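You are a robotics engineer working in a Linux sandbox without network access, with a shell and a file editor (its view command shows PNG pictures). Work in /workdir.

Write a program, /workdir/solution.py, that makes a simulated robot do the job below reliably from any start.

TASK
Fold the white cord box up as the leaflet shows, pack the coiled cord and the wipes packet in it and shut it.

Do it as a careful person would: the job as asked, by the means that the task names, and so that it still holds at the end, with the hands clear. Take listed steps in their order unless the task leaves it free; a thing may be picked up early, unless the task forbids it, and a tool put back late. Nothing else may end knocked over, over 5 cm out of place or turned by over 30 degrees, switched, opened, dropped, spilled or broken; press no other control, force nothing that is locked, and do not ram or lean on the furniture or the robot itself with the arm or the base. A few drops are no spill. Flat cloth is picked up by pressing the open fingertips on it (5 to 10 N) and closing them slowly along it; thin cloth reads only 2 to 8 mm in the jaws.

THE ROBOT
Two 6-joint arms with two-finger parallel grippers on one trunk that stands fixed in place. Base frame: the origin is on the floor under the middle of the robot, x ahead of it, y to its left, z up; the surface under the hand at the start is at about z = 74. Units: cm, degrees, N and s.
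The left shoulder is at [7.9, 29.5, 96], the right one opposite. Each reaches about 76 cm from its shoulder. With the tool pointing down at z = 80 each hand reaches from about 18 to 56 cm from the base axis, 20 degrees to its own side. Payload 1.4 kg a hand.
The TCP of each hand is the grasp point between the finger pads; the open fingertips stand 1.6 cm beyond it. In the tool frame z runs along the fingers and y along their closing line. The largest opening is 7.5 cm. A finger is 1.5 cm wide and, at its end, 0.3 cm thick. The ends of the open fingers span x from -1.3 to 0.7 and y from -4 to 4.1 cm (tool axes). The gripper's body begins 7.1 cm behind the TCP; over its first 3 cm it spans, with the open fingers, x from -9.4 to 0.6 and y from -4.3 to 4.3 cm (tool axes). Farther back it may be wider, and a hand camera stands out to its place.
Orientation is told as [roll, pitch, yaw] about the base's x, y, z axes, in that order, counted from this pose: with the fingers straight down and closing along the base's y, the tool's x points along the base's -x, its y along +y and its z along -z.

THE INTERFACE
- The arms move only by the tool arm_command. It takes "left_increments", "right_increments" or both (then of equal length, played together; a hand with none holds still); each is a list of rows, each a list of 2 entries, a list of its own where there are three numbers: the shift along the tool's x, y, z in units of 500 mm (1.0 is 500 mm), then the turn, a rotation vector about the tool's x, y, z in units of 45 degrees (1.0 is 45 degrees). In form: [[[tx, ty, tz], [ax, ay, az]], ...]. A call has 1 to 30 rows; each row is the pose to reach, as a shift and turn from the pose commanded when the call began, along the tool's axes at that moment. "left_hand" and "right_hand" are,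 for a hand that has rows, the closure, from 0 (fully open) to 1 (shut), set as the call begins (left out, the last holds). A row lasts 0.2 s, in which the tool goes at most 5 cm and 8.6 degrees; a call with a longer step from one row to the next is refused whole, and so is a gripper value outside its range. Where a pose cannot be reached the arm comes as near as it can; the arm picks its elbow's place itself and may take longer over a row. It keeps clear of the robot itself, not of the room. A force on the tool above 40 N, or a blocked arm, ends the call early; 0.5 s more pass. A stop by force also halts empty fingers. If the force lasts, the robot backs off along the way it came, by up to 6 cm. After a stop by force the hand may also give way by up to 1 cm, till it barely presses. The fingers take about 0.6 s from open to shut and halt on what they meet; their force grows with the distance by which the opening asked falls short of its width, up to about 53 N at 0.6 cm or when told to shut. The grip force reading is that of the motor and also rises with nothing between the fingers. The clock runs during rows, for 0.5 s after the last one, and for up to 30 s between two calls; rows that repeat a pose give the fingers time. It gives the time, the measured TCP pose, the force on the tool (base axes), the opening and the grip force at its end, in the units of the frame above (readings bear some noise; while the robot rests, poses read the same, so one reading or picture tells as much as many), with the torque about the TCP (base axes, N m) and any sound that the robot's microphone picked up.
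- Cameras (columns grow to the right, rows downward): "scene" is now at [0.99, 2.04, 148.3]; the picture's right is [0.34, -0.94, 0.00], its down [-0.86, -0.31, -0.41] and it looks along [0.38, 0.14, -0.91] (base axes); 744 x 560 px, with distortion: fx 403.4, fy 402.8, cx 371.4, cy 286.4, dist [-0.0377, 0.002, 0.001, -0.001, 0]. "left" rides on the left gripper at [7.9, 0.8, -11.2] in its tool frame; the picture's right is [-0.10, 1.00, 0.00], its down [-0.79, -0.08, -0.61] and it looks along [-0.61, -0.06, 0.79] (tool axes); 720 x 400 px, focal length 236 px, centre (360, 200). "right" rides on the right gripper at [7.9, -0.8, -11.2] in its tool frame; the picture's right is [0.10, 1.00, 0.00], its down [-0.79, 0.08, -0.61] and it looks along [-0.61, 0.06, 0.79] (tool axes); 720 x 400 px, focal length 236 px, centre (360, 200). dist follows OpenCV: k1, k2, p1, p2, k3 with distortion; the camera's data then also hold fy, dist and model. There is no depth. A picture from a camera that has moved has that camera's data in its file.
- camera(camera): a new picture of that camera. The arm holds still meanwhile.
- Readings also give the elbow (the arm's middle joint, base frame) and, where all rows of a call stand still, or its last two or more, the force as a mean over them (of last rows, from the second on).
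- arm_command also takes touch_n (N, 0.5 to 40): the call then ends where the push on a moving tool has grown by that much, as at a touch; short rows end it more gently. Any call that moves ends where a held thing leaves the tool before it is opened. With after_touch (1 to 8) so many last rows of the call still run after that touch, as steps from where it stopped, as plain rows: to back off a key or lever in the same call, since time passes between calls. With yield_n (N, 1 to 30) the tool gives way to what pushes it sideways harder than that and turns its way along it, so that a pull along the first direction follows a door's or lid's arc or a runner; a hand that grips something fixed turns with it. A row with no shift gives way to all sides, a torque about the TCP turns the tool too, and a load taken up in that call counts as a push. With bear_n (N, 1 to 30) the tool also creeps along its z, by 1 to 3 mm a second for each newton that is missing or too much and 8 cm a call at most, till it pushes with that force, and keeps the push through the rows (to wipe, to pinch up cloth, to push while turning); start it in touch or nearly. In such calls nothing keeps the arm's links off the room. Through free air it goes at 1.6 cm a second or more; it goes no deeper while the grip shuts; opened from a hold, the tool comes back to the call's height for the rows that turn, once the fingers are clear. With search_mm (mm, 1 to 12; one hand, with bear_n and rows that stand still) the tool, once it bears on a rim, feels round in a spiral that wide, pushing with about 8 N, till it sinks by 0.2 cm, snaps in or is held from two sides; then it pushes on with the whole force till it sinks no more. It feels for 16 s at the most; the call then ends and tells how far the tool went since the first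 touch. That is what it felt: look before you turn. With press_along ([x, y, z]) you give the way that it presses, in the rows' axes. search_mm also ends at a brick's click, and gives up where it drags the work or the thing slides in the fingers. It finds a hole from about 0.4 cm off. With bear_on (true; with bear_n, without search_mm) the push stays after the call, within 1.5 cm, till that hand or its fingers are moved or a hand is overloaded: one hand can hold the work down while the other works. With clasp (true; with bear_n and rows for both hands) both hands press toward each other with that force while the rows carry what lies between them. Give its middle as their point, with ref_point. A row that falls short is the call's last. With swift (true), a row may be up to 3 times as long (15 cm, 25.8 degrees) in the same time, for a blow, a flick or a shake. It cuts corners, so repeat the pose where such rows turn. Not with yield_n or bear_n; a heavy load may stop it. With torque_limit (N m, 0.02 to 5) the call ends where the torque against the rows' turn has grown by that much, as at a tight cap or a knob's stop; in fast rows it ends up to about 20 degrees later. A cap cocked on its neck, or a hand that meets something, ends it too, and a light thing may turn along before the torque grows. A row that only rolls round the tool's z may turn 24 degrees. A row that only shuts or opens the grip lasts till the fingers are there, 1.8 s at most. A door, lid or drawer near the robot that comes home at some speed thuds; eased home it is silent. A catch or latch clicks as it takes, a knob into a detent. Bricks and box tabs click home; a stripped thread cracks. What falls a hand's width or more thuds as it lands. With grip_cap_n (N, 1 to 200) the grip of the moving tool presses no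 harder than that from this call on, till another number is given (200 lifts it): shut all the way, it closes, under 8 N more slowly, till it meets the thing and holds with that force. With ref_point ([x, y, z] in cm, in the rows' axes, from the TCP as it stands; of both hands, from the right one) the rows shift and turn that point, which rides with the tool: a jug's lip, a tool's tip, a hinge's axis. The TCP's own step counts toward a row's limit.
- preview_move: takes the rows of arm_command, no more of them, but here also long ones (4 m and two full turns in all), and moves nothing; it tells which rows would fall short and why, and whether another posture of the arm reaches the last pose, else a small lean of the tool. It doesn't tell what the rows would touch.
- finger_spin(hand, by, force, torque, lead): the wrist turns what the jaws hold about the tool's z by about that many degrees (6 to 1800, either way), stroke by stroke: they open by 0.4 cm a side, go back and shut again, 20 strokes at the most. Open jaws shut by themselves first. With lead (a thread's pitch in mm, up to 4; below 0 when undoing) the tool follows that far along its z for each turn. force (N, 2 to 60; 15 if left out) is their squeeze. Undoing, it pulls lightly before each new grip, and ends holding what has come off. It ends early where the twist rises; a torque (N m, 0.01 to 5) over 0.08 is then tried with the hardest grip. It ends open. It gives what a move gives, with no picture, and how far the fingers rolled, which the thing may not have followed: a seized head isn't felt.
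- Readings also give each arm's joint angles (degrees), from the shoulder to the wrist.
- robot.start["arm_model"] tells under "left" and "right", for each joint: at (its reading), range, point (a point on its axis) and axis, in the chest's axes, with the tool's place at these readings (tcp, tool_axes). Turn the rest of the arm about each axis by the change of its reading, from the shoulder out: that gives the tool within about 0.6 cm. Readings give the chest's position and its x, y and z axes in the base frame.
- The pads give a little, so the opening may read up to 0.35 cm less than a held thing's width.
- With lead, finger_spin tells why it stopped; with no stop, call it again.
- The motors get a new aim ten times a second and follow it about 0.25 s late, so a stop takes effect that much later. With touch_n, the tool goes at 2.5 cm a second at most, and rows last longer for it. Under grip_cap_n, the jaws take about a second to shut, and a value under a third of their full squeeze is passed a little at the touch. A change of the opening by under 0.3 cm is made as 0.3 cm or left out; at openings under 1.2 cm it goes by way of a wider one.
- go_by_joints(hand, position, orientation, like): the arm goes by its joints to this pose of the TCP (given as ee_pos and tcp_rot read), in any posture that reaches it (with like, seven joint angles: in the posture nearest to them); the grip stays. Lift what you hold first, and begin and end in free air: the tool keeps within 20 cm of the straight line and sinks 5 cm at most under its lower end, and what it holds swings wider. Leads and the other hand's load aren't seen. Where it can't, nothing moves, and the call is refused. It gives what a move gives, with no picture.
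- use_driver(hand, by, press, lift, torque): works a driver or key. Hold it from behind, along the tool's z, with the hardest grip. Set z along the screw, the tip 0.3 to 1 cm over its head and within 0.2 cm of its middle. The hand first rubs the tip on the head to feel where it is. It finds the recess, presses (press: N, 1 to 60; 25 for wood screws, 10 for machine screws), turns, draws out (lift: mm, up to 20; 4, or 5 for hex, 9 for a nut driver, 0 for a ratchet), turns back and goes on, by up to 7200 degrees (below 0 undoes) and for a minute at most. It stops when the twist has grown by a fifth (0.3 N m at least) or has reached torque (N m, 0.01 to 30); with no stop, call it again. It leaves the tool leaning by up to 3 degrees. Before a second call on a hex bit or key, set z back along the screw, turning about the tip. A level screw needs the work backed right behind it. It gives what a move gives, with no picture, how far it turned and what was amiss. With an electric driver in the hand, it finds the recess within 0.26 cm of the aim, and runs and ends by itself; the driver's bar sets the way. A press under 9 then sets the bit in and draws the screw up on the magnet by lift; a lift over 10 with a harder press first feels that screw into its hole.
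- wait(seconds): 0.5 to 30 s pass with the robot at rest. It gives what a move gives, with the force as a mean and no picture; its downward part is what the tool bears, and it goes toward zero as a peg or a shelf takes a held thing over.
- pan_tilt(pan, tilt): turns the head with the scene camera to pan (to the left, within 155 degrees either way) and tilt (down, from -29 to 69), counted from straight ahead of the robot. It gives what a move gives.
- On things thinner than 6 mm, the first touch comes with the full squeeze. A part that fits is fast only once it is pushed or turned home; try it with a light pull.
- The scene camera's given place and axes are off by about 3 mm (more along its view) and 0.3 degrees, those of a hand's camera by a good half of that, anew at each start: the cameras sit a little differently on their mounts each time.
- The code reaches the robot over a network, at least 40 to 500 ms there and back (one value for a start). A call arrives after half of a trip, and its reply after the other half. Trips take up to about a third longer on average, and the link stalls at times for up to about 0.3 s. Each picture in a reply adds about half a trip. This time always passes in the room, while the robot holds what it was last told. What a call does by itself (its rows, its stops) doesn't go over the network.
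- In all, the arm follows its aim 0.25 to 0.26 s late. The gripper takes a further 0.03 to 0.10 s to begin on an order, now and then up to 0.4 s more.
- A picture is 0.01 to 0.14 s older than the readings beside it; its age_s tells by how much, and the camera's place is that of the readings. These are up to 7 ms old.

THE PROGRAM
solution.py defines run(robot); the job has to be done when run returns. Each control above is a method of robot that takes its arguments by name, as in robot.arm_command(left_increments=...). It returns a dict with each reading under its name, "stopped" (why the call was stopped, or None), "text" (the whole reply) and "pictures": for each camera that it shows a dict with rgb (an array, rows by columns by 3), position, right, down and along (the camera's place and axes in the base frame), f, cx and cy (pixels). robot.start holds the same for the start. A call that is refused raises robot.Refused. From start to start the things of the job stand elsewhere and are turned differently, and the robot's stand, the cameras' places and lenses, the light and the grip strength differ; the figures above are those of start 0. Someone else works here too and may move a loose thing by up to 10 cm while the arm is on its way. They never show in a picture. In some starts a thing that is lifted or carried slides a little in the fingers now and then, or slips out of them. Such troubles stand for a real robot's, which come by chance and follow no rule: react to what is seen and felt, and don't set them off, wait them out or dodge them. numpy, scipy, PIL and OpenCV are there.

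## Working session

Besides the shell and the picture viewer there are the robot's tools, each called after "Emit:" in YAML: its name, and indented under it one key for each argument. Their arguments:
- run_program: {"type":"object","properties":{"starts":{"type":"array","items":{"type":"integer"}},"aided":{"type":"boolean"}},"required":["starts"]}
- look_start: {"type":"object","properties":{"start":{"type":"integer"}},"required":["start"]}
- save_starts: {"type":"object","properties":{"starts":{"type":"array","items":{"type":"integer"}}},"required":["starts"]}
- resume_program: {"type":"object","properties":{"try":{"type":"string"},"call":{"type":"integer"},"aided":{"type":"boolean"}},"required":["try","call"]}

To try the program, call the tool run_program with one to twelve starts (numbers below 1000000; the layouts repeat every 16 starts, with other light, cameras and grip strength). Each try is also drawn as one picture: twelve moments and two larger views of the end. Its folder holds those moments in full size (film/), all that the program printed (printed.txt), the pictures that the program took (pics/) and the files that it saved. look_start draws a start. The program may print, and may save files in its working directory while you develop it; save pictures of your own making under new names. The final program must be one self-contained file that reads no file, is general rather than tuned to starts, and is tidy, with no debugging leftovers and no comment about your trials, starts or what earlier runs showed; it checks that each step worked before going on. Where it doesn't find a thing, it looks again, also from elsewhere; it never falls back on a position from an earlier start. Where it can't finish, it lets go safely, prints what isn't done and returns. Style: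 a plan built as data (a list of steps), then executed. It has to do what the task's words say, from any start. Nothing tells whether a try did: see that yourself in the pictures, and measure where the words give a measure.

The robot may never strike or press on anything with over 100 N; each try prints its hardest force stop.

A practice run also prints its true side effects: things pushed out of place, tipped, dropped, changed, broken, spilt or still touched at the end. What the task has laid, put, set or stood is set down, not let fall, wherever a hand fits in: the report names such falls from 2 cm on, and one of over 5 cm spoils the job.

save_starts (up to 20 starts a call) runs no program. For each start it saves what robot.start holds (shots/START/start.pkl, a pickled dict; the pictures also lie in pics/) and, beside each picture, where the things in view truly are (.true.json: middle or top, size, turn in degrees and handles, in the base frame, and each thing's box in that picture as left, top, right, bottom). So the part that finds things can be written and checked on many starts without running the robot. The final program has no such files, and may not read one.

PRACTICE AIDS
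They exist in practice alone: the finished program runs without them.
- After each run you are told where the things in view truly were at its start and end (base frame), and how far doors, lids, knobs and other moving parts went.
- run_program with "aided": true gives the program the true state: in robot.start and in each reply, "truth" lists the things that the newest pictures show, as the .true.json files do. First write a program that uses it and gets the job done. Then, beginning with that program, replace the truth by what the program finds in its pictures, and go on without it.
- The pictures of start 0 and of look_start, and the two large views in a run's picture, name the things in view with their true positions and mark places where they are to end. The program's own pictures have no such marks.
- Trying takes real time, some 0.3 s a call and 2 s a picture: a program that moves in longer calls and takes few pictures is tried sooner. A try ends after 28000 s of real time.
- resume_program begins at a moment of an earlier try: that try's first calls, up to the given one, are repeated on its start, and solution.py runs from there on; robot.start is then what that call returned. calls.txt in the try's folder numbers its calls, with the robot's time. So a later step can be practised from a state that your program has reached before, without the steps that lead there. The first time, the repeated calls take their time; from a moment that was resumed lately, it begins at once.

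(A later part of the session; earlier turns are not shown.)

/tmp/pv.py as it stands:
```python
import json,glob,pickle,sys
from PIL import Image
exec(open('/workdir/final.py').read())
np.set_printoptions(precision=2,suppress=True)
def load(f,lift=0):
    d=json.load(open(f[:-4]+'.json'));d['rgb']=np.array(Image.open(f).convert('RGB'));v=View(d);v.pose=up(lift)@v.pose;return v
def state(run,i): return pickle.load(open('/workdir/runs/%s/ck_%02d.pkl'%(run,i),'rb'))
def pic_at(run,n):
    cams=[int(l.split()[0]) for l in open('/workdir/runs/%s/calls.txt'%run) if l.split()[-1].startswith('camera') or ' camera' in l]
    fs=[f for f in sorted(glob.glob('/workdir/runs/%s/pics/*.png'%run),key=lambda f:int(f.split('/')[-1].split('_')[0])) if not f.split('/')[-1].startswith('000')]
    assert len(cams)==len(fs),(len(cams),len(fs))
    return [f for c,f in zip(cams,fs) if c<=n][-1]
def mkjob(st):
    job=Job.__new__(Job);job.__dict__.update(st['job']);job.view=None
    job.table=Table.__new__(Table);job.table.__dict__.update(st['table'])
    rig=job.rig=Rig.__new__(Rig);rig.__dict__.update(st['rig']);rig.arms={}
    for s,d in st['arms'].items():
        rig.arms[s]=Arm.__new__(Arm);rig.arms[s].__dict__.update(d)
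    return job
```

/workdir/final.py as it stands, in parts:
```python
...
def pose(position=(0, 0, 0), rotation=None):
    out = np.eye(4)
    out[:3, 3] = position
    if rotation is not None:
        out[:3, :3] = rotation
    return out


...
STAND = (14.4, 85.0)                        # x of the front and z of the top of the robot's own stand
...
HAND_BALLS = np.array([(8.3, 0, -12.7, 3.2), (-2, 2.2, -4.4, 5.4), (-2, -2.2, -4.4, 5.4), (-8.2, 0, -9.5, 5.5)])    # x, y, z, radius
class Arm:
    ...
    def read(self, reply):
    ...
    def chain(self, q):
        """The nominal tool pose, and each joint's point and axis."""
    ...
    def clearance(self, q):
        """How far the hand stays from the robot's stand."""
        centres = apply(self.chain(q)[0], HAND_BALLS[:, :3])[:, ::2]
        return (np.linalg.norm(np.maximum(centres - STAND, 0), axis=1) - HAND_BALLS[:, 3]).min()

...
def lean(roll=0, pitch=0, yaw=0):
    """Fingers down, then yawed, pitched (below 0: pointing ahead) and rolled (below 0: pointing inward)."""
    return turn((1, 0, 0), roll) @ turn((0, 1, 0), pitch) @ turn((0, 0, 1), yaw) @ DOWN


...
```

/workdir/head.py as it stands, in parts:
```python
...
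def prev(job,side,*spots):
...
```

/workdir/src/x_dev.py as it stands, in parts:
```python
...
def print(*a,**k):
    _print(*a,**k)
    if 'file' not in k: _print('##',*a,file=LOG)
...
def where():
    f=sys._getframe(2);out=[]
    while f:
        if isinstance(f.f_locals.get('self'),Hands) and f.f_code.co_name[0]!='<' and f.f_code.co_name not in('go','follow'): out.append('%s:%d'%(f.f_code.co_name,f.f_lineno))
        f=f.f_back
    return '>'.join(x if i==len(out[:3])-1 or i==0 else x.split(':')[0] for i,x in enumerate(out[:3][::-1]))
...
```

```bash
cd /workdir; cat > /tmp/t.py <<'E'
exec(open('/tmp/pv.py').read())
job=mkjob(state('076_start20',14));a=job.rig.arms['left']
out=pickle.load(open('runs/077_start20/prev.pkl','rb'))
print(out[0][-1][:600])
last=None
for x,y,h,hand,Q,text in out:
    m=re.search(r'row (\d+)[^\n]*',text)
    if (x,y,h)!=last: print();print(x,y,h);last=(x,y,h)
    if m:
        i=int(m.group(1))-1;q=Q[i];T,P,_=a.chain(q)
        print('  %d d=%d'%(hand,8-i),q.round().astype(int),'cl%.1f'%a.clearance(q),'tcp',T[:3,3].round(),'wr',P[3].round(),P[4].round(),'body' if 'body' in m.group(0)[:90] else m.group(0)[:60])
E
python3 /tmp/t.py
```

```text
left hand would fall short: row 9, 10, 11, 12, 13, 14, 15, 16 (row 9: the arm would meet the robot's body; short by 0.4 cm and 0.0 degrees; no clear posture reaches the last pose from here; it does with the tool turned by [-15.0, 16.0, -21.0] degrees about the base axes)

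38 -7 98
  21 d=0 [ 44 -11 166 -17  62 -92] cl1.4 tcp [24.  7. 85.] wr [ 15.  21. 102.] [ 21.  15. 100.] body
  29 d=-1 [ 46  -7 164 -20  63 -83] cl1.3 tcp [24.  6. 84.] wr [ 16.  20. 102.] [21. 14. 99.] body
  37 d=-3 [ 48   1 162 -26  64 -73] cl1.3 tcp [24.  4. 83.] wr [ 16.  18. 101.] [22. 12. 98.] body
  45 d=-4 [ 49   4 159 -28  65 -64] cl1.4 tcp [25.  4. 82.] wr [ 17.  18. 100.] [22. 12. 98.] body
  53 d=-6 [ 50  11 156 -32  66 -55] cl1.6 tcp [25.  2. 80.] wr [18. 16. 99.] [23. 10. 97.] body

38 -6 90
  21 d=-2 [  33   -1  160  -12   51 -111] cl2.9 tcp [27.  8. 83.] wr [ 19.  22. 102.] [25. 18. 98.] body
  29 d=-3 [  35    1  159  -15   52 -101] cl3.2 tcp [27.  7. 83.] wr [ 19.  21. 101.] [26. 16. 97.] body
  37 d=-5 [ 38   7 158 -21  54 -89] cl3.1 tcp [27.  6. 81.] wr [ 20.  19. 100.] [26. 14. 96.] body
  45 d=-7 [ 41  13 155 -26  55 -78] cl3.1 tcp [27.  4. 80.] wr [20. 18. 99.] [26. 13. 95.] body

41 -8 98
  21 d=-3 [ 44   7 158 -27  62 -92] cl2.7 tcp [28.  3. 83.] wr [ 19.  18. 100.] [24. 12. 97.] body
  29 d=-5 [ 46  13 155 -31  63 -82] cl2.8 tcp [28.  2. 81.] wr [19. 16. 99.] [25. 10. 96.] body

41 -8 90

44 -8 98

44 -8 90

41 -12 90

41 -12 98
  21 d=-2 [ 50   9 152 -26  66 -88] cl3.2 tcp [27.  0. 83.] wr [ 19.  15. 101.] [24.  9. 98.] body
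  29 d=-5 [ 52  18 148 -31  67 -78] cl2.8 tcp [28. -2. 81.] wr [19. 13. 99.] [24.  6. 97.] body

44 -12 94
```

```bash
cd /workdir; ls runs/*/prev.pkl; ls /tmp/*.py | xargs grep -l "prev.pkl"; cat > /tmp/t.py <<'E'
exec(open('/tmp/pv.py').read())
import glob
job=mkjob(state('076_start20',14));a=job.rig.arms['left']
D=[]  # (pose, hit)
for x,y,h,hand,Q,text in pickle.load(open('runs/077_start20/prev.pkl','rb')):
    m=re.search(r'row (\d+)[^\n]*',text)
    n=int(m.group(1))-1 if m else 99
    for i,q in enumerate(Q):
        if i<=n: D.append((a.chain(q)[0],i==n,1))
for f in glob.glob('runs/07[0-2]*/prev.pkl')+glob.glob('runs/06*/prev.pkl'):
    out=pickle.load(open(f,'rb'));print(f,len(out),len(out[0]))
    if len(out[0])!=5: continue
    for op,ang,z,y,text in out:
        m=re.search(r'row (\d+)[^\n]*',text)
        if not m or "robot's body" not in m.group(0): continue
        n=int(m.group(1))-1;R=lean(*ang)
        if n==0: continue
        for i in (n-1,n): D.append((pose((36-0.8*i,y,z),R),i==n,0))
T=np.array([d[0] for d in D]);H=np.array([d[1] for d in D]);S=np.array([d[2] for d in D])
pickle.dump((T,H,S),open('/tmp/stand.pkl','wb'))
def cl(B,stand=STAND):
    c=(T[:,None,:3,:3]@B[None,:,:3,None])[...,0]+T[:,None,:3,3]
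    return (np.linalg.norm(np.maximum(c[...,::2]-stand,0),axis=2)-B[:,3])
c=cl(HAND_BALLS);m=c.min(1)
for s in (0,1):
    print(s,'hit',(H&(S==s)).sum(),np.percentile(m[H&(S==s)],[0,5,50,95,100]),'free',np.percentile(m[~H&(S==s)],[0,5,50]))
E
python3 /tmp/t.py
```

```text
runs/026_start4/prev.pkl
runs/070_start14/prev.pkl
runs/072_start9/prev.pkl
runs/077_start20/prev.pkl
/tmp/exp4.py
/tmp/exp5.py
/tmp/fitb.py
/tmp/t.py
runs/072_start9/prev.pkl 510 5
runs/070_start14/prev.pkl 150 4
0 hit 469 [-4.46 -2.22 -0.43  1.04  1.91] free [-3.66 -1.49  0.34]
1 hit 13 [1.3  1.31 2.76 3.22 3.25] free [1.27 2.54 6.76]
```

```bash
cd /workdir; cat > /tmp/fit2.py <<'E'
import pickle,numpy as np
from scipy.optimize import least_squares
np.set_printoptions(precision=1,suppress=True)
T,H,S=pickle.load(open('/tmp/stand.pkl','rb'))
idx=np.where(H)[0];idx=idx[idx>0]
M=T[idx].copy();M[:,:3,3]=(T[idx,:3,3]+T[idx-1,:3,3])/2;W=np.where(S[idx]==1,3,1.0)
def cl(B,T,st):
    c=(T[:,None,:3,:3]@B[None,:,:3,None])[...,0]+T[:,None,:3,3]
    return (np.linalg.norm(np.maximum(c[...,::2]-st,0),axis=2)-B[:,3]).min(1)
rng=np.random.default_rng(0);res=[]
for n in (4,5,6):
  best=None
  for k in range(25):
    B0=np.array([(8.3,0,-12.7,3.2),(-7,4,-9,4),(-7,-4,-9,4),(0,0,-6,5),(-3,4,-12,4),(-3,-4,-12,4)])[:n]+rng.normal(0,1.5,(n,4))
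    f=least_squares(lambda x:np.r_[W*cl(x[2:].reshape(-1,4),M,x[:2]),0.3*(x[:2]-(14.4,85)),0.02*(x[2:]-B0.ravel())],np.r_[14.4,85,B0.ravel()],loss='soft_l1',f_scale=0.5,max_nfev=60)
    if best is None or f.cost<best.cost: best=f
  x=best.x;r=cl(x[2:].reshape(-1,4),M,x[:2]);print(n,'%.1f'%best.cost,x[:2],x[2:].reshape(-1,4).round(1).tolist(),np.percentile(r,[0,5,50,95,100]),r[S[idx]==1])
E
python3 /tmp/fit2.py
```

```text
4 0.6 [18.8 86.4] [[16.6, 0.2, -0.7, 0.0], [-3.2, 8.3, -2.1, 0.0], [-5.9, -6.2, -5.4, 0.0], [2.1, 1.6, 1.5, 0.0]] [-0.  -0.  -0.  -0.   0.1] [-0.  0. -0. -0. -0. -0. -0. -0. -0.  0. -0. -0. -0.]
5 0.5 [17.1 86.8] [[17.2, -1.0, -2.3, 0.0], [-18.2, 1.4, -4.1, 0.0], [-7.5, -7.0, -5.8, 0.0], [1.5, -3.3, -1.2, 0.0], [1.5, 11.7, 2.2, 0.0]] [-0.  -0.  -0.  -0.   0.1] [-0. -0. -0.  0. -0. -0. -0. -0. -0.  0. -0. -0. -0.]
6 0.5 [16.5 86.9] [[18.8, -4.0, -5.4, 0.0], [1.9, 16.3, 4.5, 0.0], [-7.8, -7.6, -6.2, 0.0], [3.3, -2.8, -0.8, 0.0], [0.8, -5.0, -12.9, 0.0], [-7.5, -1.9, -11.9, 4.0]] [-0.  -0.  -0.  -0.   0.1] [-0. -0. -0.  0. -0.  0. -0. -0. -0.  0. -0. -0. -0.]
```

```bash
cd /workdir; sed -i 's|    return (np.linalg.norm(np.maximum(c\[...,::2\]-st,0),axis=2)-B\[:,3\]).min(1)|    d=c[...,::2]-st;return (np.linalg.norm(np.maximum(d,0),axis=2)+np.minimum(d.max(2),0)-np.abs(B[:,3])).min(1)|' /tmp/fit2.py; python3 /tmp/fit2.py
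```

```text
4 86.1 [15.6 84.8] [[8.2, -0.9, -11.8, 2.5], [-7.2, -0.8, -6.4, 6.3], [-5.1, -1.3, -9.5, 6.4], [-2.7, 0.2, -4.0, 5.5]] [-3.6 -1.5 -0.   1.3  2. ] [ 0.   0.2 -0.3  0.  -0.1 -0.1  0.2 -0.   0.  -0.1 -0.   0.3 -0.1]
5 79.6 [14.9 84.6] [[8.4, -0.9, -11.9, 3.0], [-7.7, 6.7, -3.8, 0.0], [-6.5, -1.4, -8.6, 7.5], [-2.3, -0.2, -3.0, 5.5], [0.9, 6.4, -4.3, 0.0]] [-3.8 -1.5 -0.   1.3  1.9] [ 0.   0.1 -0.4 -0.2 -0.4  0.2  0.3  0.1 -0.1 -0.  -0.1  0.4 -0.1]
6 83.4 [15.4 84.8] [[8.2, -0.9, -11.8, 2.7], [-8.9, 5.6, -4.4, 0.3], [-7.2, -1.0, -7.0, 6.6], [-2.6, 0.1, -3.6, 5.5], [-1.9, 1.2, -7.8, 4.3], [-2.2, -6.9, -9.3, 0.7]] [-3.7 -1.4 -0.   1.3  1.9] [ 0.   0.2 -0.3  0.  -0.1 -0.   0.2  0.  -0.  -0.1 -0.   0.3 -0.1]
```

```bash
cd /workdir; ls; cat mk.sh; cat src/i_plan.py; cat src/h_pack.py
```

```text
ba.py
ba2.py
body.py
e1.py
e_tmp.py
err.py
err2.py
final.py
fits.pkl
head.py
kin.py
lg.sh
lib0.py
lib1.py
mk.sh
mock.py
mockall.sh
mos.py
old
per.py
pics
reach.py
reach2.py
rl.sh
runs
shots
sl.sh
solution.py
src
start0
sub.py
t1.py
t2.py
t3.py
v
vis.py
# mk.sh final | mk.sh [checkpoint file] ; env STOP, MAXFAIL, EXP
cat src/[a-i]_*.py > final.py
if [ "$1" = final ]; then cp final.py solution.py; python3 -c "import solution"; exit; fi
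cat final.py src/x_dev.py $EXP > solution.py
echo "STOP=${STOP:-100};MAXFAIL=${MAXFAIL:-4}" >> solution.py
python3 - "$1" <<'Q'
import sys,base64,zlib,pickle
f=sys.argv[1]
if f:
    b=open(f,'rb').read();print('resume at call',pickle.loads(b)['n'])
    open('solution.py','a').write('\nSTATE=%r\n'%base64.b64encode(zlib.compress(b)))
else: open('solution.py','a').write('\nSTATE=None\n')
Q
cd /tmp && python3 -c "import runpy;runpy.run_path('/workdir/solution.py')"


# ---------------------------------------------------------------- the plan

ATTEMPTS = 4
PLAN = [
    # what is done, where the box has to stand for it, how, and with what
    ("find the blank, the cord and the wipes", None, Job.survey),
    ("gauge the left hand", None, Job.sight_hand, "left", SIGHTS),
    ("gauge the right hand", None, Job.sight_hand, "right", SIGHTS),
    ("gauge the left hand in steep poses", "flat", Job.sight_hand, "left", STEEP_SIGHTS),
    ("gauge the right hand in steep poses", "flat", Job.sight_hand, "right", STEEP_SIGHTS),
    ("fold up the right side", "flat", Job.fold_side, "right"),
    ("fold up the left side", "flat", Job.fold_side, "left"),
    ("fold in the right back ear", "flat", Job.fold_ear, "right", "back"),
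    ("fold in the left back ear", "flat", Job.fold_ear, "left", "back"),
    ("fold in the left front ear", "sideways", Job.fold_ear, "left", "front"),
    ("fold in the right front ear", "sideways", Job.fold_ear, "right", "front"),
    ("roll the front wall over the ears till its tabs click", "sideways", Job.close_front),
    ("raise the back wall and the lid", "farther out", Job.raise_lid),
    ("fold the lid's right wing", "farther out", Job.fold_wing, "right"),
    ("fold the lid's left wing", "farther out", Job.fold_wing, "left"),
    ("fold the lid's flap", "farther out", Job.fold_flap),
    ("pack the cord", "packing", Job.pack, "cord"),
    ("pack the wipes", "packing", Job.pack, "wipes"),
    ("leave room for the lid's wings", "packing", Job.tidy_cord),
    ("shut the lid", "packing", Job.shut_lid),
]


def goes_through(job, words, action, *arguments):
    try:
        action(job, *arguments)
        return True
    except (Failure, job.rig.robot.Refused) as failure:
        print("Could not %s: %s." % (words, failure))
        return False


def attempt(job, words, place, action, *arguments):
    """Try a step once. Tells if it worked; if not, the hands have let go and stand aside."""
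    if (place is None or goes_through(job, words, Job.arrange, place)) and goes_through(job, words, action, *arguments):
        job.guesses, job.rig.berth = [], BERTH
        return True
    any(goes_through(job, "let go", Job.let_go) for _ in range(ATTEMPTS))
    for side in HANDS:
        goes_through(job, "take the %s hand aside" % side, Job.go_home, side)
    return False


def execute(job, plan):
    for index, step in enumerate(plan):
        if not any(attempt(job, *step) for _ in range(ATTEMPTS)):
            print("Not done: %s." % "; ".join(words for words, *_ in plan[index:]))
            return
    print("The box is folded, packed and shut.")


def run(robot):
    execute(Job(robot), PLAN)


# ---------------------------------------------------------------- carrying and packing

SIGHTS = (((2, 6, 10), (0, 0, 0)), ((6, 10, 5), (-35, 0, 0)), ((-2, 9, 4.5), (-25, -10, -40)),
          ((2, 2, 4.5), (-20, 0, 30)), ((-2, 3, 4.5), (-10, -15, 0)), ((8, 6, 4.5), (-10, -20, -20)))
STEEP_SIGHTS = (((-1, 12, 6), (-55, 0, 0)), ((-3, 6, 4), (0, 0, 45)), ((1, 7, 4), (0, 0, -90)), ((1, 5, 4), (0, 0, -150)))
CLASPS = (4.0, -4.5)                        # where along its sides the flat blank may be clasped


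class Thing:
    """What goes in the box: which hand takes it, where and how (in its own frame), and its place in the box."""

    def __init__(self, side, tip, pitch, opening, width, leeway, half_size, shows, parking, packed):
        self.side, self.tip, self.pitch = side, tip, pitch
        self.opening, self.width, self.leeway = opening, width, leeway      # to take it, holding it, and more to leave it
        self.footprint = np.array([(x, y, 0) for x in (-1, 0, 1) for y in (-1, 0, 1)]) * (*half_size, 0)
        self.shows = shows                                                  # square cm of its colour, at the least
        self.parking, self.packed = parking, packed


THINGS = {
    "cord": Thing("left", (0, -CORD_RADIUS, 0.3), 0, 4.0, CORD_WALL, 1.0, (4.2, 4.2), 15, (47, 42), flat_pose(0.6, -2.9, 180, CARD)),
    "wipes": Thing("right", (0, 0, 0.45), -10, 6.5, WIPES_SIZE[1], 0.5, (3.5, 3.3), 2, (52, -22),
                   pose((-0.3, 5.0, 2 * CARD), turn((1, 0, 0), 9))),
}
CORD_LIMIT = -3.25                          # with its middle any nearer to the right side, the cord lies under the lid's wing


def working_places(table):
    """Where the box stands for each stage, so that it is on the mat and both hands reach it."""
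    x = max(34, table.near + 7)
    return {"flat": flat_pose(np.clip(33, table.near + 4, table.far - 28), max(0, table.right + 21), 0, TABLE_Z),
            "sideways": flat_pose(x, -1, 90, TABLE_Z),
            "farther out": flat_pose(max(x, 41), -8, 98, TABLE_Z),
            "packing": flat_pose(x, 3.85 + 0.3 * (x - 34), 90 - 1.3 * (x - 34), TABLE_Z)}


class Job(Folder):
    """Lays out the work, moves the box between its working places, and packs it."""

    def __init__(self, robot):
        super().__init__(robot)
        self.table = None
        self.places = {}
        self.loose = list(THINGS)
        self.taken_from = None              # (hand, tool pose) while the cord or the wipes are held

    def survey(self):
        self.rig.move({side: [Spot(ASIDE[side])] for side in HANDS}, step=4)
        self.locate()
        self.rig.camera_lift += camera_lift(self.view, self.box)
        self.locate()
        self.table = Table(self.view, self.box)
        self.places = working_places(self.table)
        for name in THINGS:
            self.find(name)

    def sight_hand(self, side, sights):
        """The arm's readings are some degrees off: learn by how much from the hand's pictures of the flat blank."""
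        self.locate()
        before, arm = self.box, self.rig.arms[side]
        frame = flat_pose(*np.clip(self.box[:2, 3], (35, -3), (41, 6)), 0, TABLE_Z) @ mirror(side)
        known, served = len(arm.sightings), 0
        for tip, angles in sights:
            tool = self.leant(side, frame @ finger_pose(tip, rpy(*angles)) @ mirror(side), 20)
            if tool is not None:
                self.follow(side, [tool], grips={side: 7.5}, step=4, swing=8)
                served += self.rig.sight(side, self.box, {})
        self.aside()
        self.locate()
        if not close_to(before, self.box, 0.2, 0.5):
            del arm.sightings[known:]
            raise Failure("the blank has been moved")
        expect(served >= len(sights) - 2, "the %s hand's camera does not make out the blank" % side)

    # ------------------------------------------------------------ the box

    def arrange(self, place):
        """See that the box stands at a working place, with nothing lying in the way of the work to come."""
        goal = self.places[place]
        for _ in range(7):
            self.locate()
            if any(self.clear_away(name, place) for name in self.loose):
                continue
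            if close_to(self.box, goal, 2.0, 4.5):
                return
            if self.angles.get("right side", 0) < 45:
                self.carry_blank(goal)
            elif self.angles.get("inner wall", 0) < 70:
                self.slide_box(goal, self.side_grip(0), 3.5, 200)
            else:
                self.slide_box(goal, self.front_grip(), 4, 20)
            self.aside()
        raise Failure("the box does not come to its working place")

    def way(self, start, goal):
        """The box's poses from one place to another, kept off the leaflet."""
        way = between(start, goal, 0.8, 2)
        ends = [max(corners[:, 0].max() for corners in panel_corners(box, self.angles)) for box in [start] + way]
        far = max(self.table.far - 1, ends[0], ends[-1])
        return [pose((min(0, far - end), 0, 0)) @ box for box, end in zip(way, ends[1:])]

    def carry_blank(self, goal):
        """Clasp the flat blank by two opposite edges and carry it as far toward the goal as the hands reach."""
        def grip(side, box, clasp, gap, height):
            twist = -0.4 * SIGN[side] * heading(box)
            return mirror(side) @ finger_pose((clasp, 13.27 + gap, height), lean(-5, 0, twist)) @ mirror(side)

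        def fits(box, clasp):
            tools = {side: box @ grip(side, box, clasp, 0, 1.2) for side in HANDS}
            return all(self.leant(side, shift @ tool, 20) is not None for side, tool in tools.items() for shift in (np.eye(4), nearer))

        def clasping(side, box, gap, height):
            """At all heights the hand leans as it must at the lowest."""
            rotation = self.within_reach(side, nearer @ box @ grip(side, box, clasp, 0, 1.2))[:3, :3]
            return self.within_reach(side, finger_pose(apply(box @ grip(side, box, clasp, gap, height), (0, 0, TIP)), rotation))

        def go(spots, **options):
            """spots: (the blank's pose, gap, height, inward push, downward push)"""
            self.rig.move({side: [Spot(clasping(side, box, gap, height), box[:3, :3] @ (0, -SIGN[side] * inward, -downward))
                                  for box, gap, height, inward, downward in spots] for side in HANDS}, **options)
        nearer = pose((-1.5, 0, -1.5))
        abreast = pose((0, goal[1, 3] - self.box[1, 3], 0)) @ self.box
        ways = self.way(self.box, goal), self.way(self.box, abreast) + self.way(abreast, goal)
        choices = [(clasp, list(takewhile(lambda box: fits(box, clasp), [self.box] + way))) for clasp in CLASPS for way in ways]
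        choices = [(clasp, way) for clasp, way in choices if len(way) > 1]
        expect(choices, "the hands cannot clasp the blank where it lies")
        clasp, way = min(choices, key=lambda choice: len(between(choice[1][-1], goal, 0.8, 2)))
        self.approach({side: [grip(side, self.box, clasp, 1, 7)] for side in HANDS}, 0)
        start, end = self.box, way[-1]
        go([(start, 1, 1.5, 0, 0)])
        self.rig.settle(*HANDS)
        go([(start, 0.7, -0.1, 0, 3), (start, 0, -0.1, 8, 3), (start, 0, 1.2, 8, 0)], step=0.4)
        go([(box, 0, 1.2, 8, 0) for box in way[1:]])
        go([(end, 0, 0.3, 8, 0), (end, 0.3, 0.3, 0, 0), (end, 1, 0.6, 0, 0)], step=0.4)
        self.box = end

    def slide_box(self, goal, grip, opening, force):
        self.take_wall("right", grip, opening, force)
        self.follow("right", [self.within_reach("right", up(0.35) @ box @ grip) for box in [self.box] + self.way(self.box, goal)])
        self.follow("right", [self.within_reach("right", goal @ grip)])
        self.rig.grip("right", opening - 0.5, grip_cap_n=200)
        self.box = goal

    # ------------------------------------------------------------ the cord and the wipes

    def spot_thing(self, name, view, lift=0.0):
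        """The thing's pose in a view, turned to suit the hand that takes it; or None."""
        found = find_cord(view, lift) if name == "cord" else find_wipes(view, self.table.cells, lift)
        return found if found is None or -85 < heading(found) < 95 else found @ flat_pose(0, 0, 180)

    def find(self, name):
        """Look in the last picture, then through the hands, then with the head turned."""
        views = chain([self.view], map(self.rig.hand_view, HANDS), map(self.rig.scene_view, HEAD_TURNS[::-1]))
        found = next((found for found in (self.spot_thing(name, view) for view in views) if found is not None), None)
        expect(found is not None, "the %s cannot be seen" % name)
        return found

    def clear_away(self, name, place):
        """Move a thing out of the space that the card and the hands will sweep. Tells if it had to be moved."""
        thing, lying, boxes = THINGS[name], self.find(name), [self.box]
        for goal in [place] + ["sideways"] * (place == "flat"):
            boxes += self.way(boxes[-1], self.places[goal])
        hands = apply(self.places["flat"], [(-20, 29, 0), (13, 29, 0), (13, -29, 0), (-20, -29, 0)])
        swept = on_map([hands] + [corners for box in boxes[::2] for corners in panel_corners(box, self.angles)])
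        bare = find_mat(self.view) | (np.linalg.norm(MAP - lying[:3, 3], axis=2) < 6.5)
        room = np.minimum(distance_to(swept | (MAP[..., 0] < 29)), distance_to(~bare) + 1)
        sites = MAP[np.linalg.norm(MAP[..., :2] - thing.parking, axis=2) < 22]
        sites = sites[np.linalg.norm(sites[:, :2] - self.rig.arms[thing.side].points[0, :2], axis=1) < 49.5]
        clearances = np.minimum(look_up(room, sites[:, None] + thing.footprint).min(axis=1), 3.5)
        best = np.argmax(clearances - 0.03 * np.linalg.norm(sites[:, :2] - thing.parking, axis=1))
        if look_up(room, apply(lying, thing.footprint)).min() > min(1.5, clearances[best] - 1):
            return False
        grip = self.pick_up(name, lying, 0)
        self.put_down(name, pose(sites[best]) @ grip, thing.opening)
        return True

    def pick_up(self, name, lying, pitch):
        """Gives the tool's pose in the thing's frame."""
        thing = THINGS[name]
        side, grip = thing.side, finger_pose(thing.tip, lean(0, pitch))
        self.come_over(side, lying @ grip, grips={side: thing.opening})
        for _ in range(4):
            self.follow(side, [self.within_reach(side, up(7) @ lying @ grip)], step=3, swing=8)
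            before, lying = lying, self.spot_thing(name, self.rig.hand_view(side))
            expect(lying is not None, "the %s no longer lie there" % name)
            if close_to(before, lying @ flat_pose(0, 0, 180), 2, 30):
                lying = lying @ flat_pose(0, 0, 180)
            if close_to(before, lying, 2, 30):
                break
        tool = self.within_reach(side, lying @ grip)
        self.follow(side, [self.within_reach(side, up(3) @ tool)])
        self.rig.settle(side)
        self.follow(side, [tool], step=1.0)
        self.rig.grip(side, 0, grip_cap_n=12)
        self.check_held(name)
        self.taken_from, self.rig.carrying = (side, tool), True
        self.rise(side, 8)
        return inverse(lying) @ tool

    def check_held(self, name):
        thing = THINGS[name]
        expect(-0.6 < self.rig.arms[thing.side].width - thing.width < 0.6, "the hand does not hold the " + name)

    def put_down(self, name, tool, opening):
        side = THINGS[name].side
        self.come_over(side, tool)
        self.check_held(name)
        self.rig.settle(side)
        self.follow(side, [self.within_reach(side, tool)], step=1.0)
        self.release(side, opening)
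        self.aside()

    def release(self, side, opening):
        self.taken_from, self.rig.carrying = None, False
        self.rig.grip(side, opening, grip_cap_n=200)
        self.rise(side)

    def is_packed(self, name):
        """Whether enough of the thing's colour shows over the box's floor, in the last picture or through a hand."""
        floor = on_map(panel_corners(self.box, {})[:1])
        return any(view.from_above(view.teal if name == "cord" else view.bluish, 1.8)[floor].sum() * CELL ** 2 > THINGS[name].shows
                   for view in chain([self.view], map(self.rig.hand_view, HANDS)))

    def pack(self, name):
        thing = THINGS[name]
        if name in self.loose:
            self.loose.remove(name)
        elif self.is_packed(name):
            return
        grip = self.pick_up(name, self.find(name), thing.pitch)
        self.aside()
        self.check_held(name)
        self.locate()
        self.put_down(name, self.box @ thing.packed @ grip, thing.width + thing.leeway)
        self.locate()
        expect(self.is_packed(name), "the %s did not end in the box" % name)

    def cord_in_box(self):
        """Where the coil's middle lies in the box frame."""
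        found = find_cord(self.view, CARD)
        expect(found is not None, "the cord cannot be seen")
        return (inverse(self.box) @ found)[:2, 3]

    def tidy_cord(self):
        """Leave room for the lid's wing: push the coil off the side wall with the shut fingers, from within."""
        u, v = self.cord_in_box()
        if v > CORD_LIMIT:
            return
        side, inner = "left", CORD_RADIUS - CORD_WALL / 2 - 0.6
        first, last = (self.box @ finger_pose((u, at, 0.8), lean(0, 0, 180)) for at in (v + 1, THINGS["cord"].packed[1, 3] + inner + 0.3))
        self.come_over(side, first, grips={side: 0})
        self.rig.settle(side)
        self.follow(side, [self.within_reach(side, tool) for tool in (first, last)], step=0.6)
        self.rig.settle(side)
        self.aside()
        self.locate()
        expect(self.cord_in_box()[1] > CORD_LIMIT, "the cord lies against the side")

    def let_go(self):
        """After a failed step: put back what is carried, free the fingers, and take the hands aside."""
        self.rig.start_over()
        if self.taken_from:
            side, tool = self.taken_from
            self.rig.carrying = False
            if self.rig.grip(side, 0) > 0.5:
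                self.aside(side)
                self.come_over(side, tool)
                self.follow(side, [tool], step=1.0)
            self.release(side, min(7.5, self.rig.arms[side].width + 2))
        for side, arm in self.rig.arms.items():
            if tip_height(self.rig.target[side]) < 21:
                if arm.width > 0.08:
                    self.rig.grip(side, min(7.5, arm.width + 3.5), grip_cap_n=200)
                self.withdraw(side, 7)
        self.aside()

    def go_home(self, side):
        self.rig.go_home(side, ASIDE[side][:3, 3])
```

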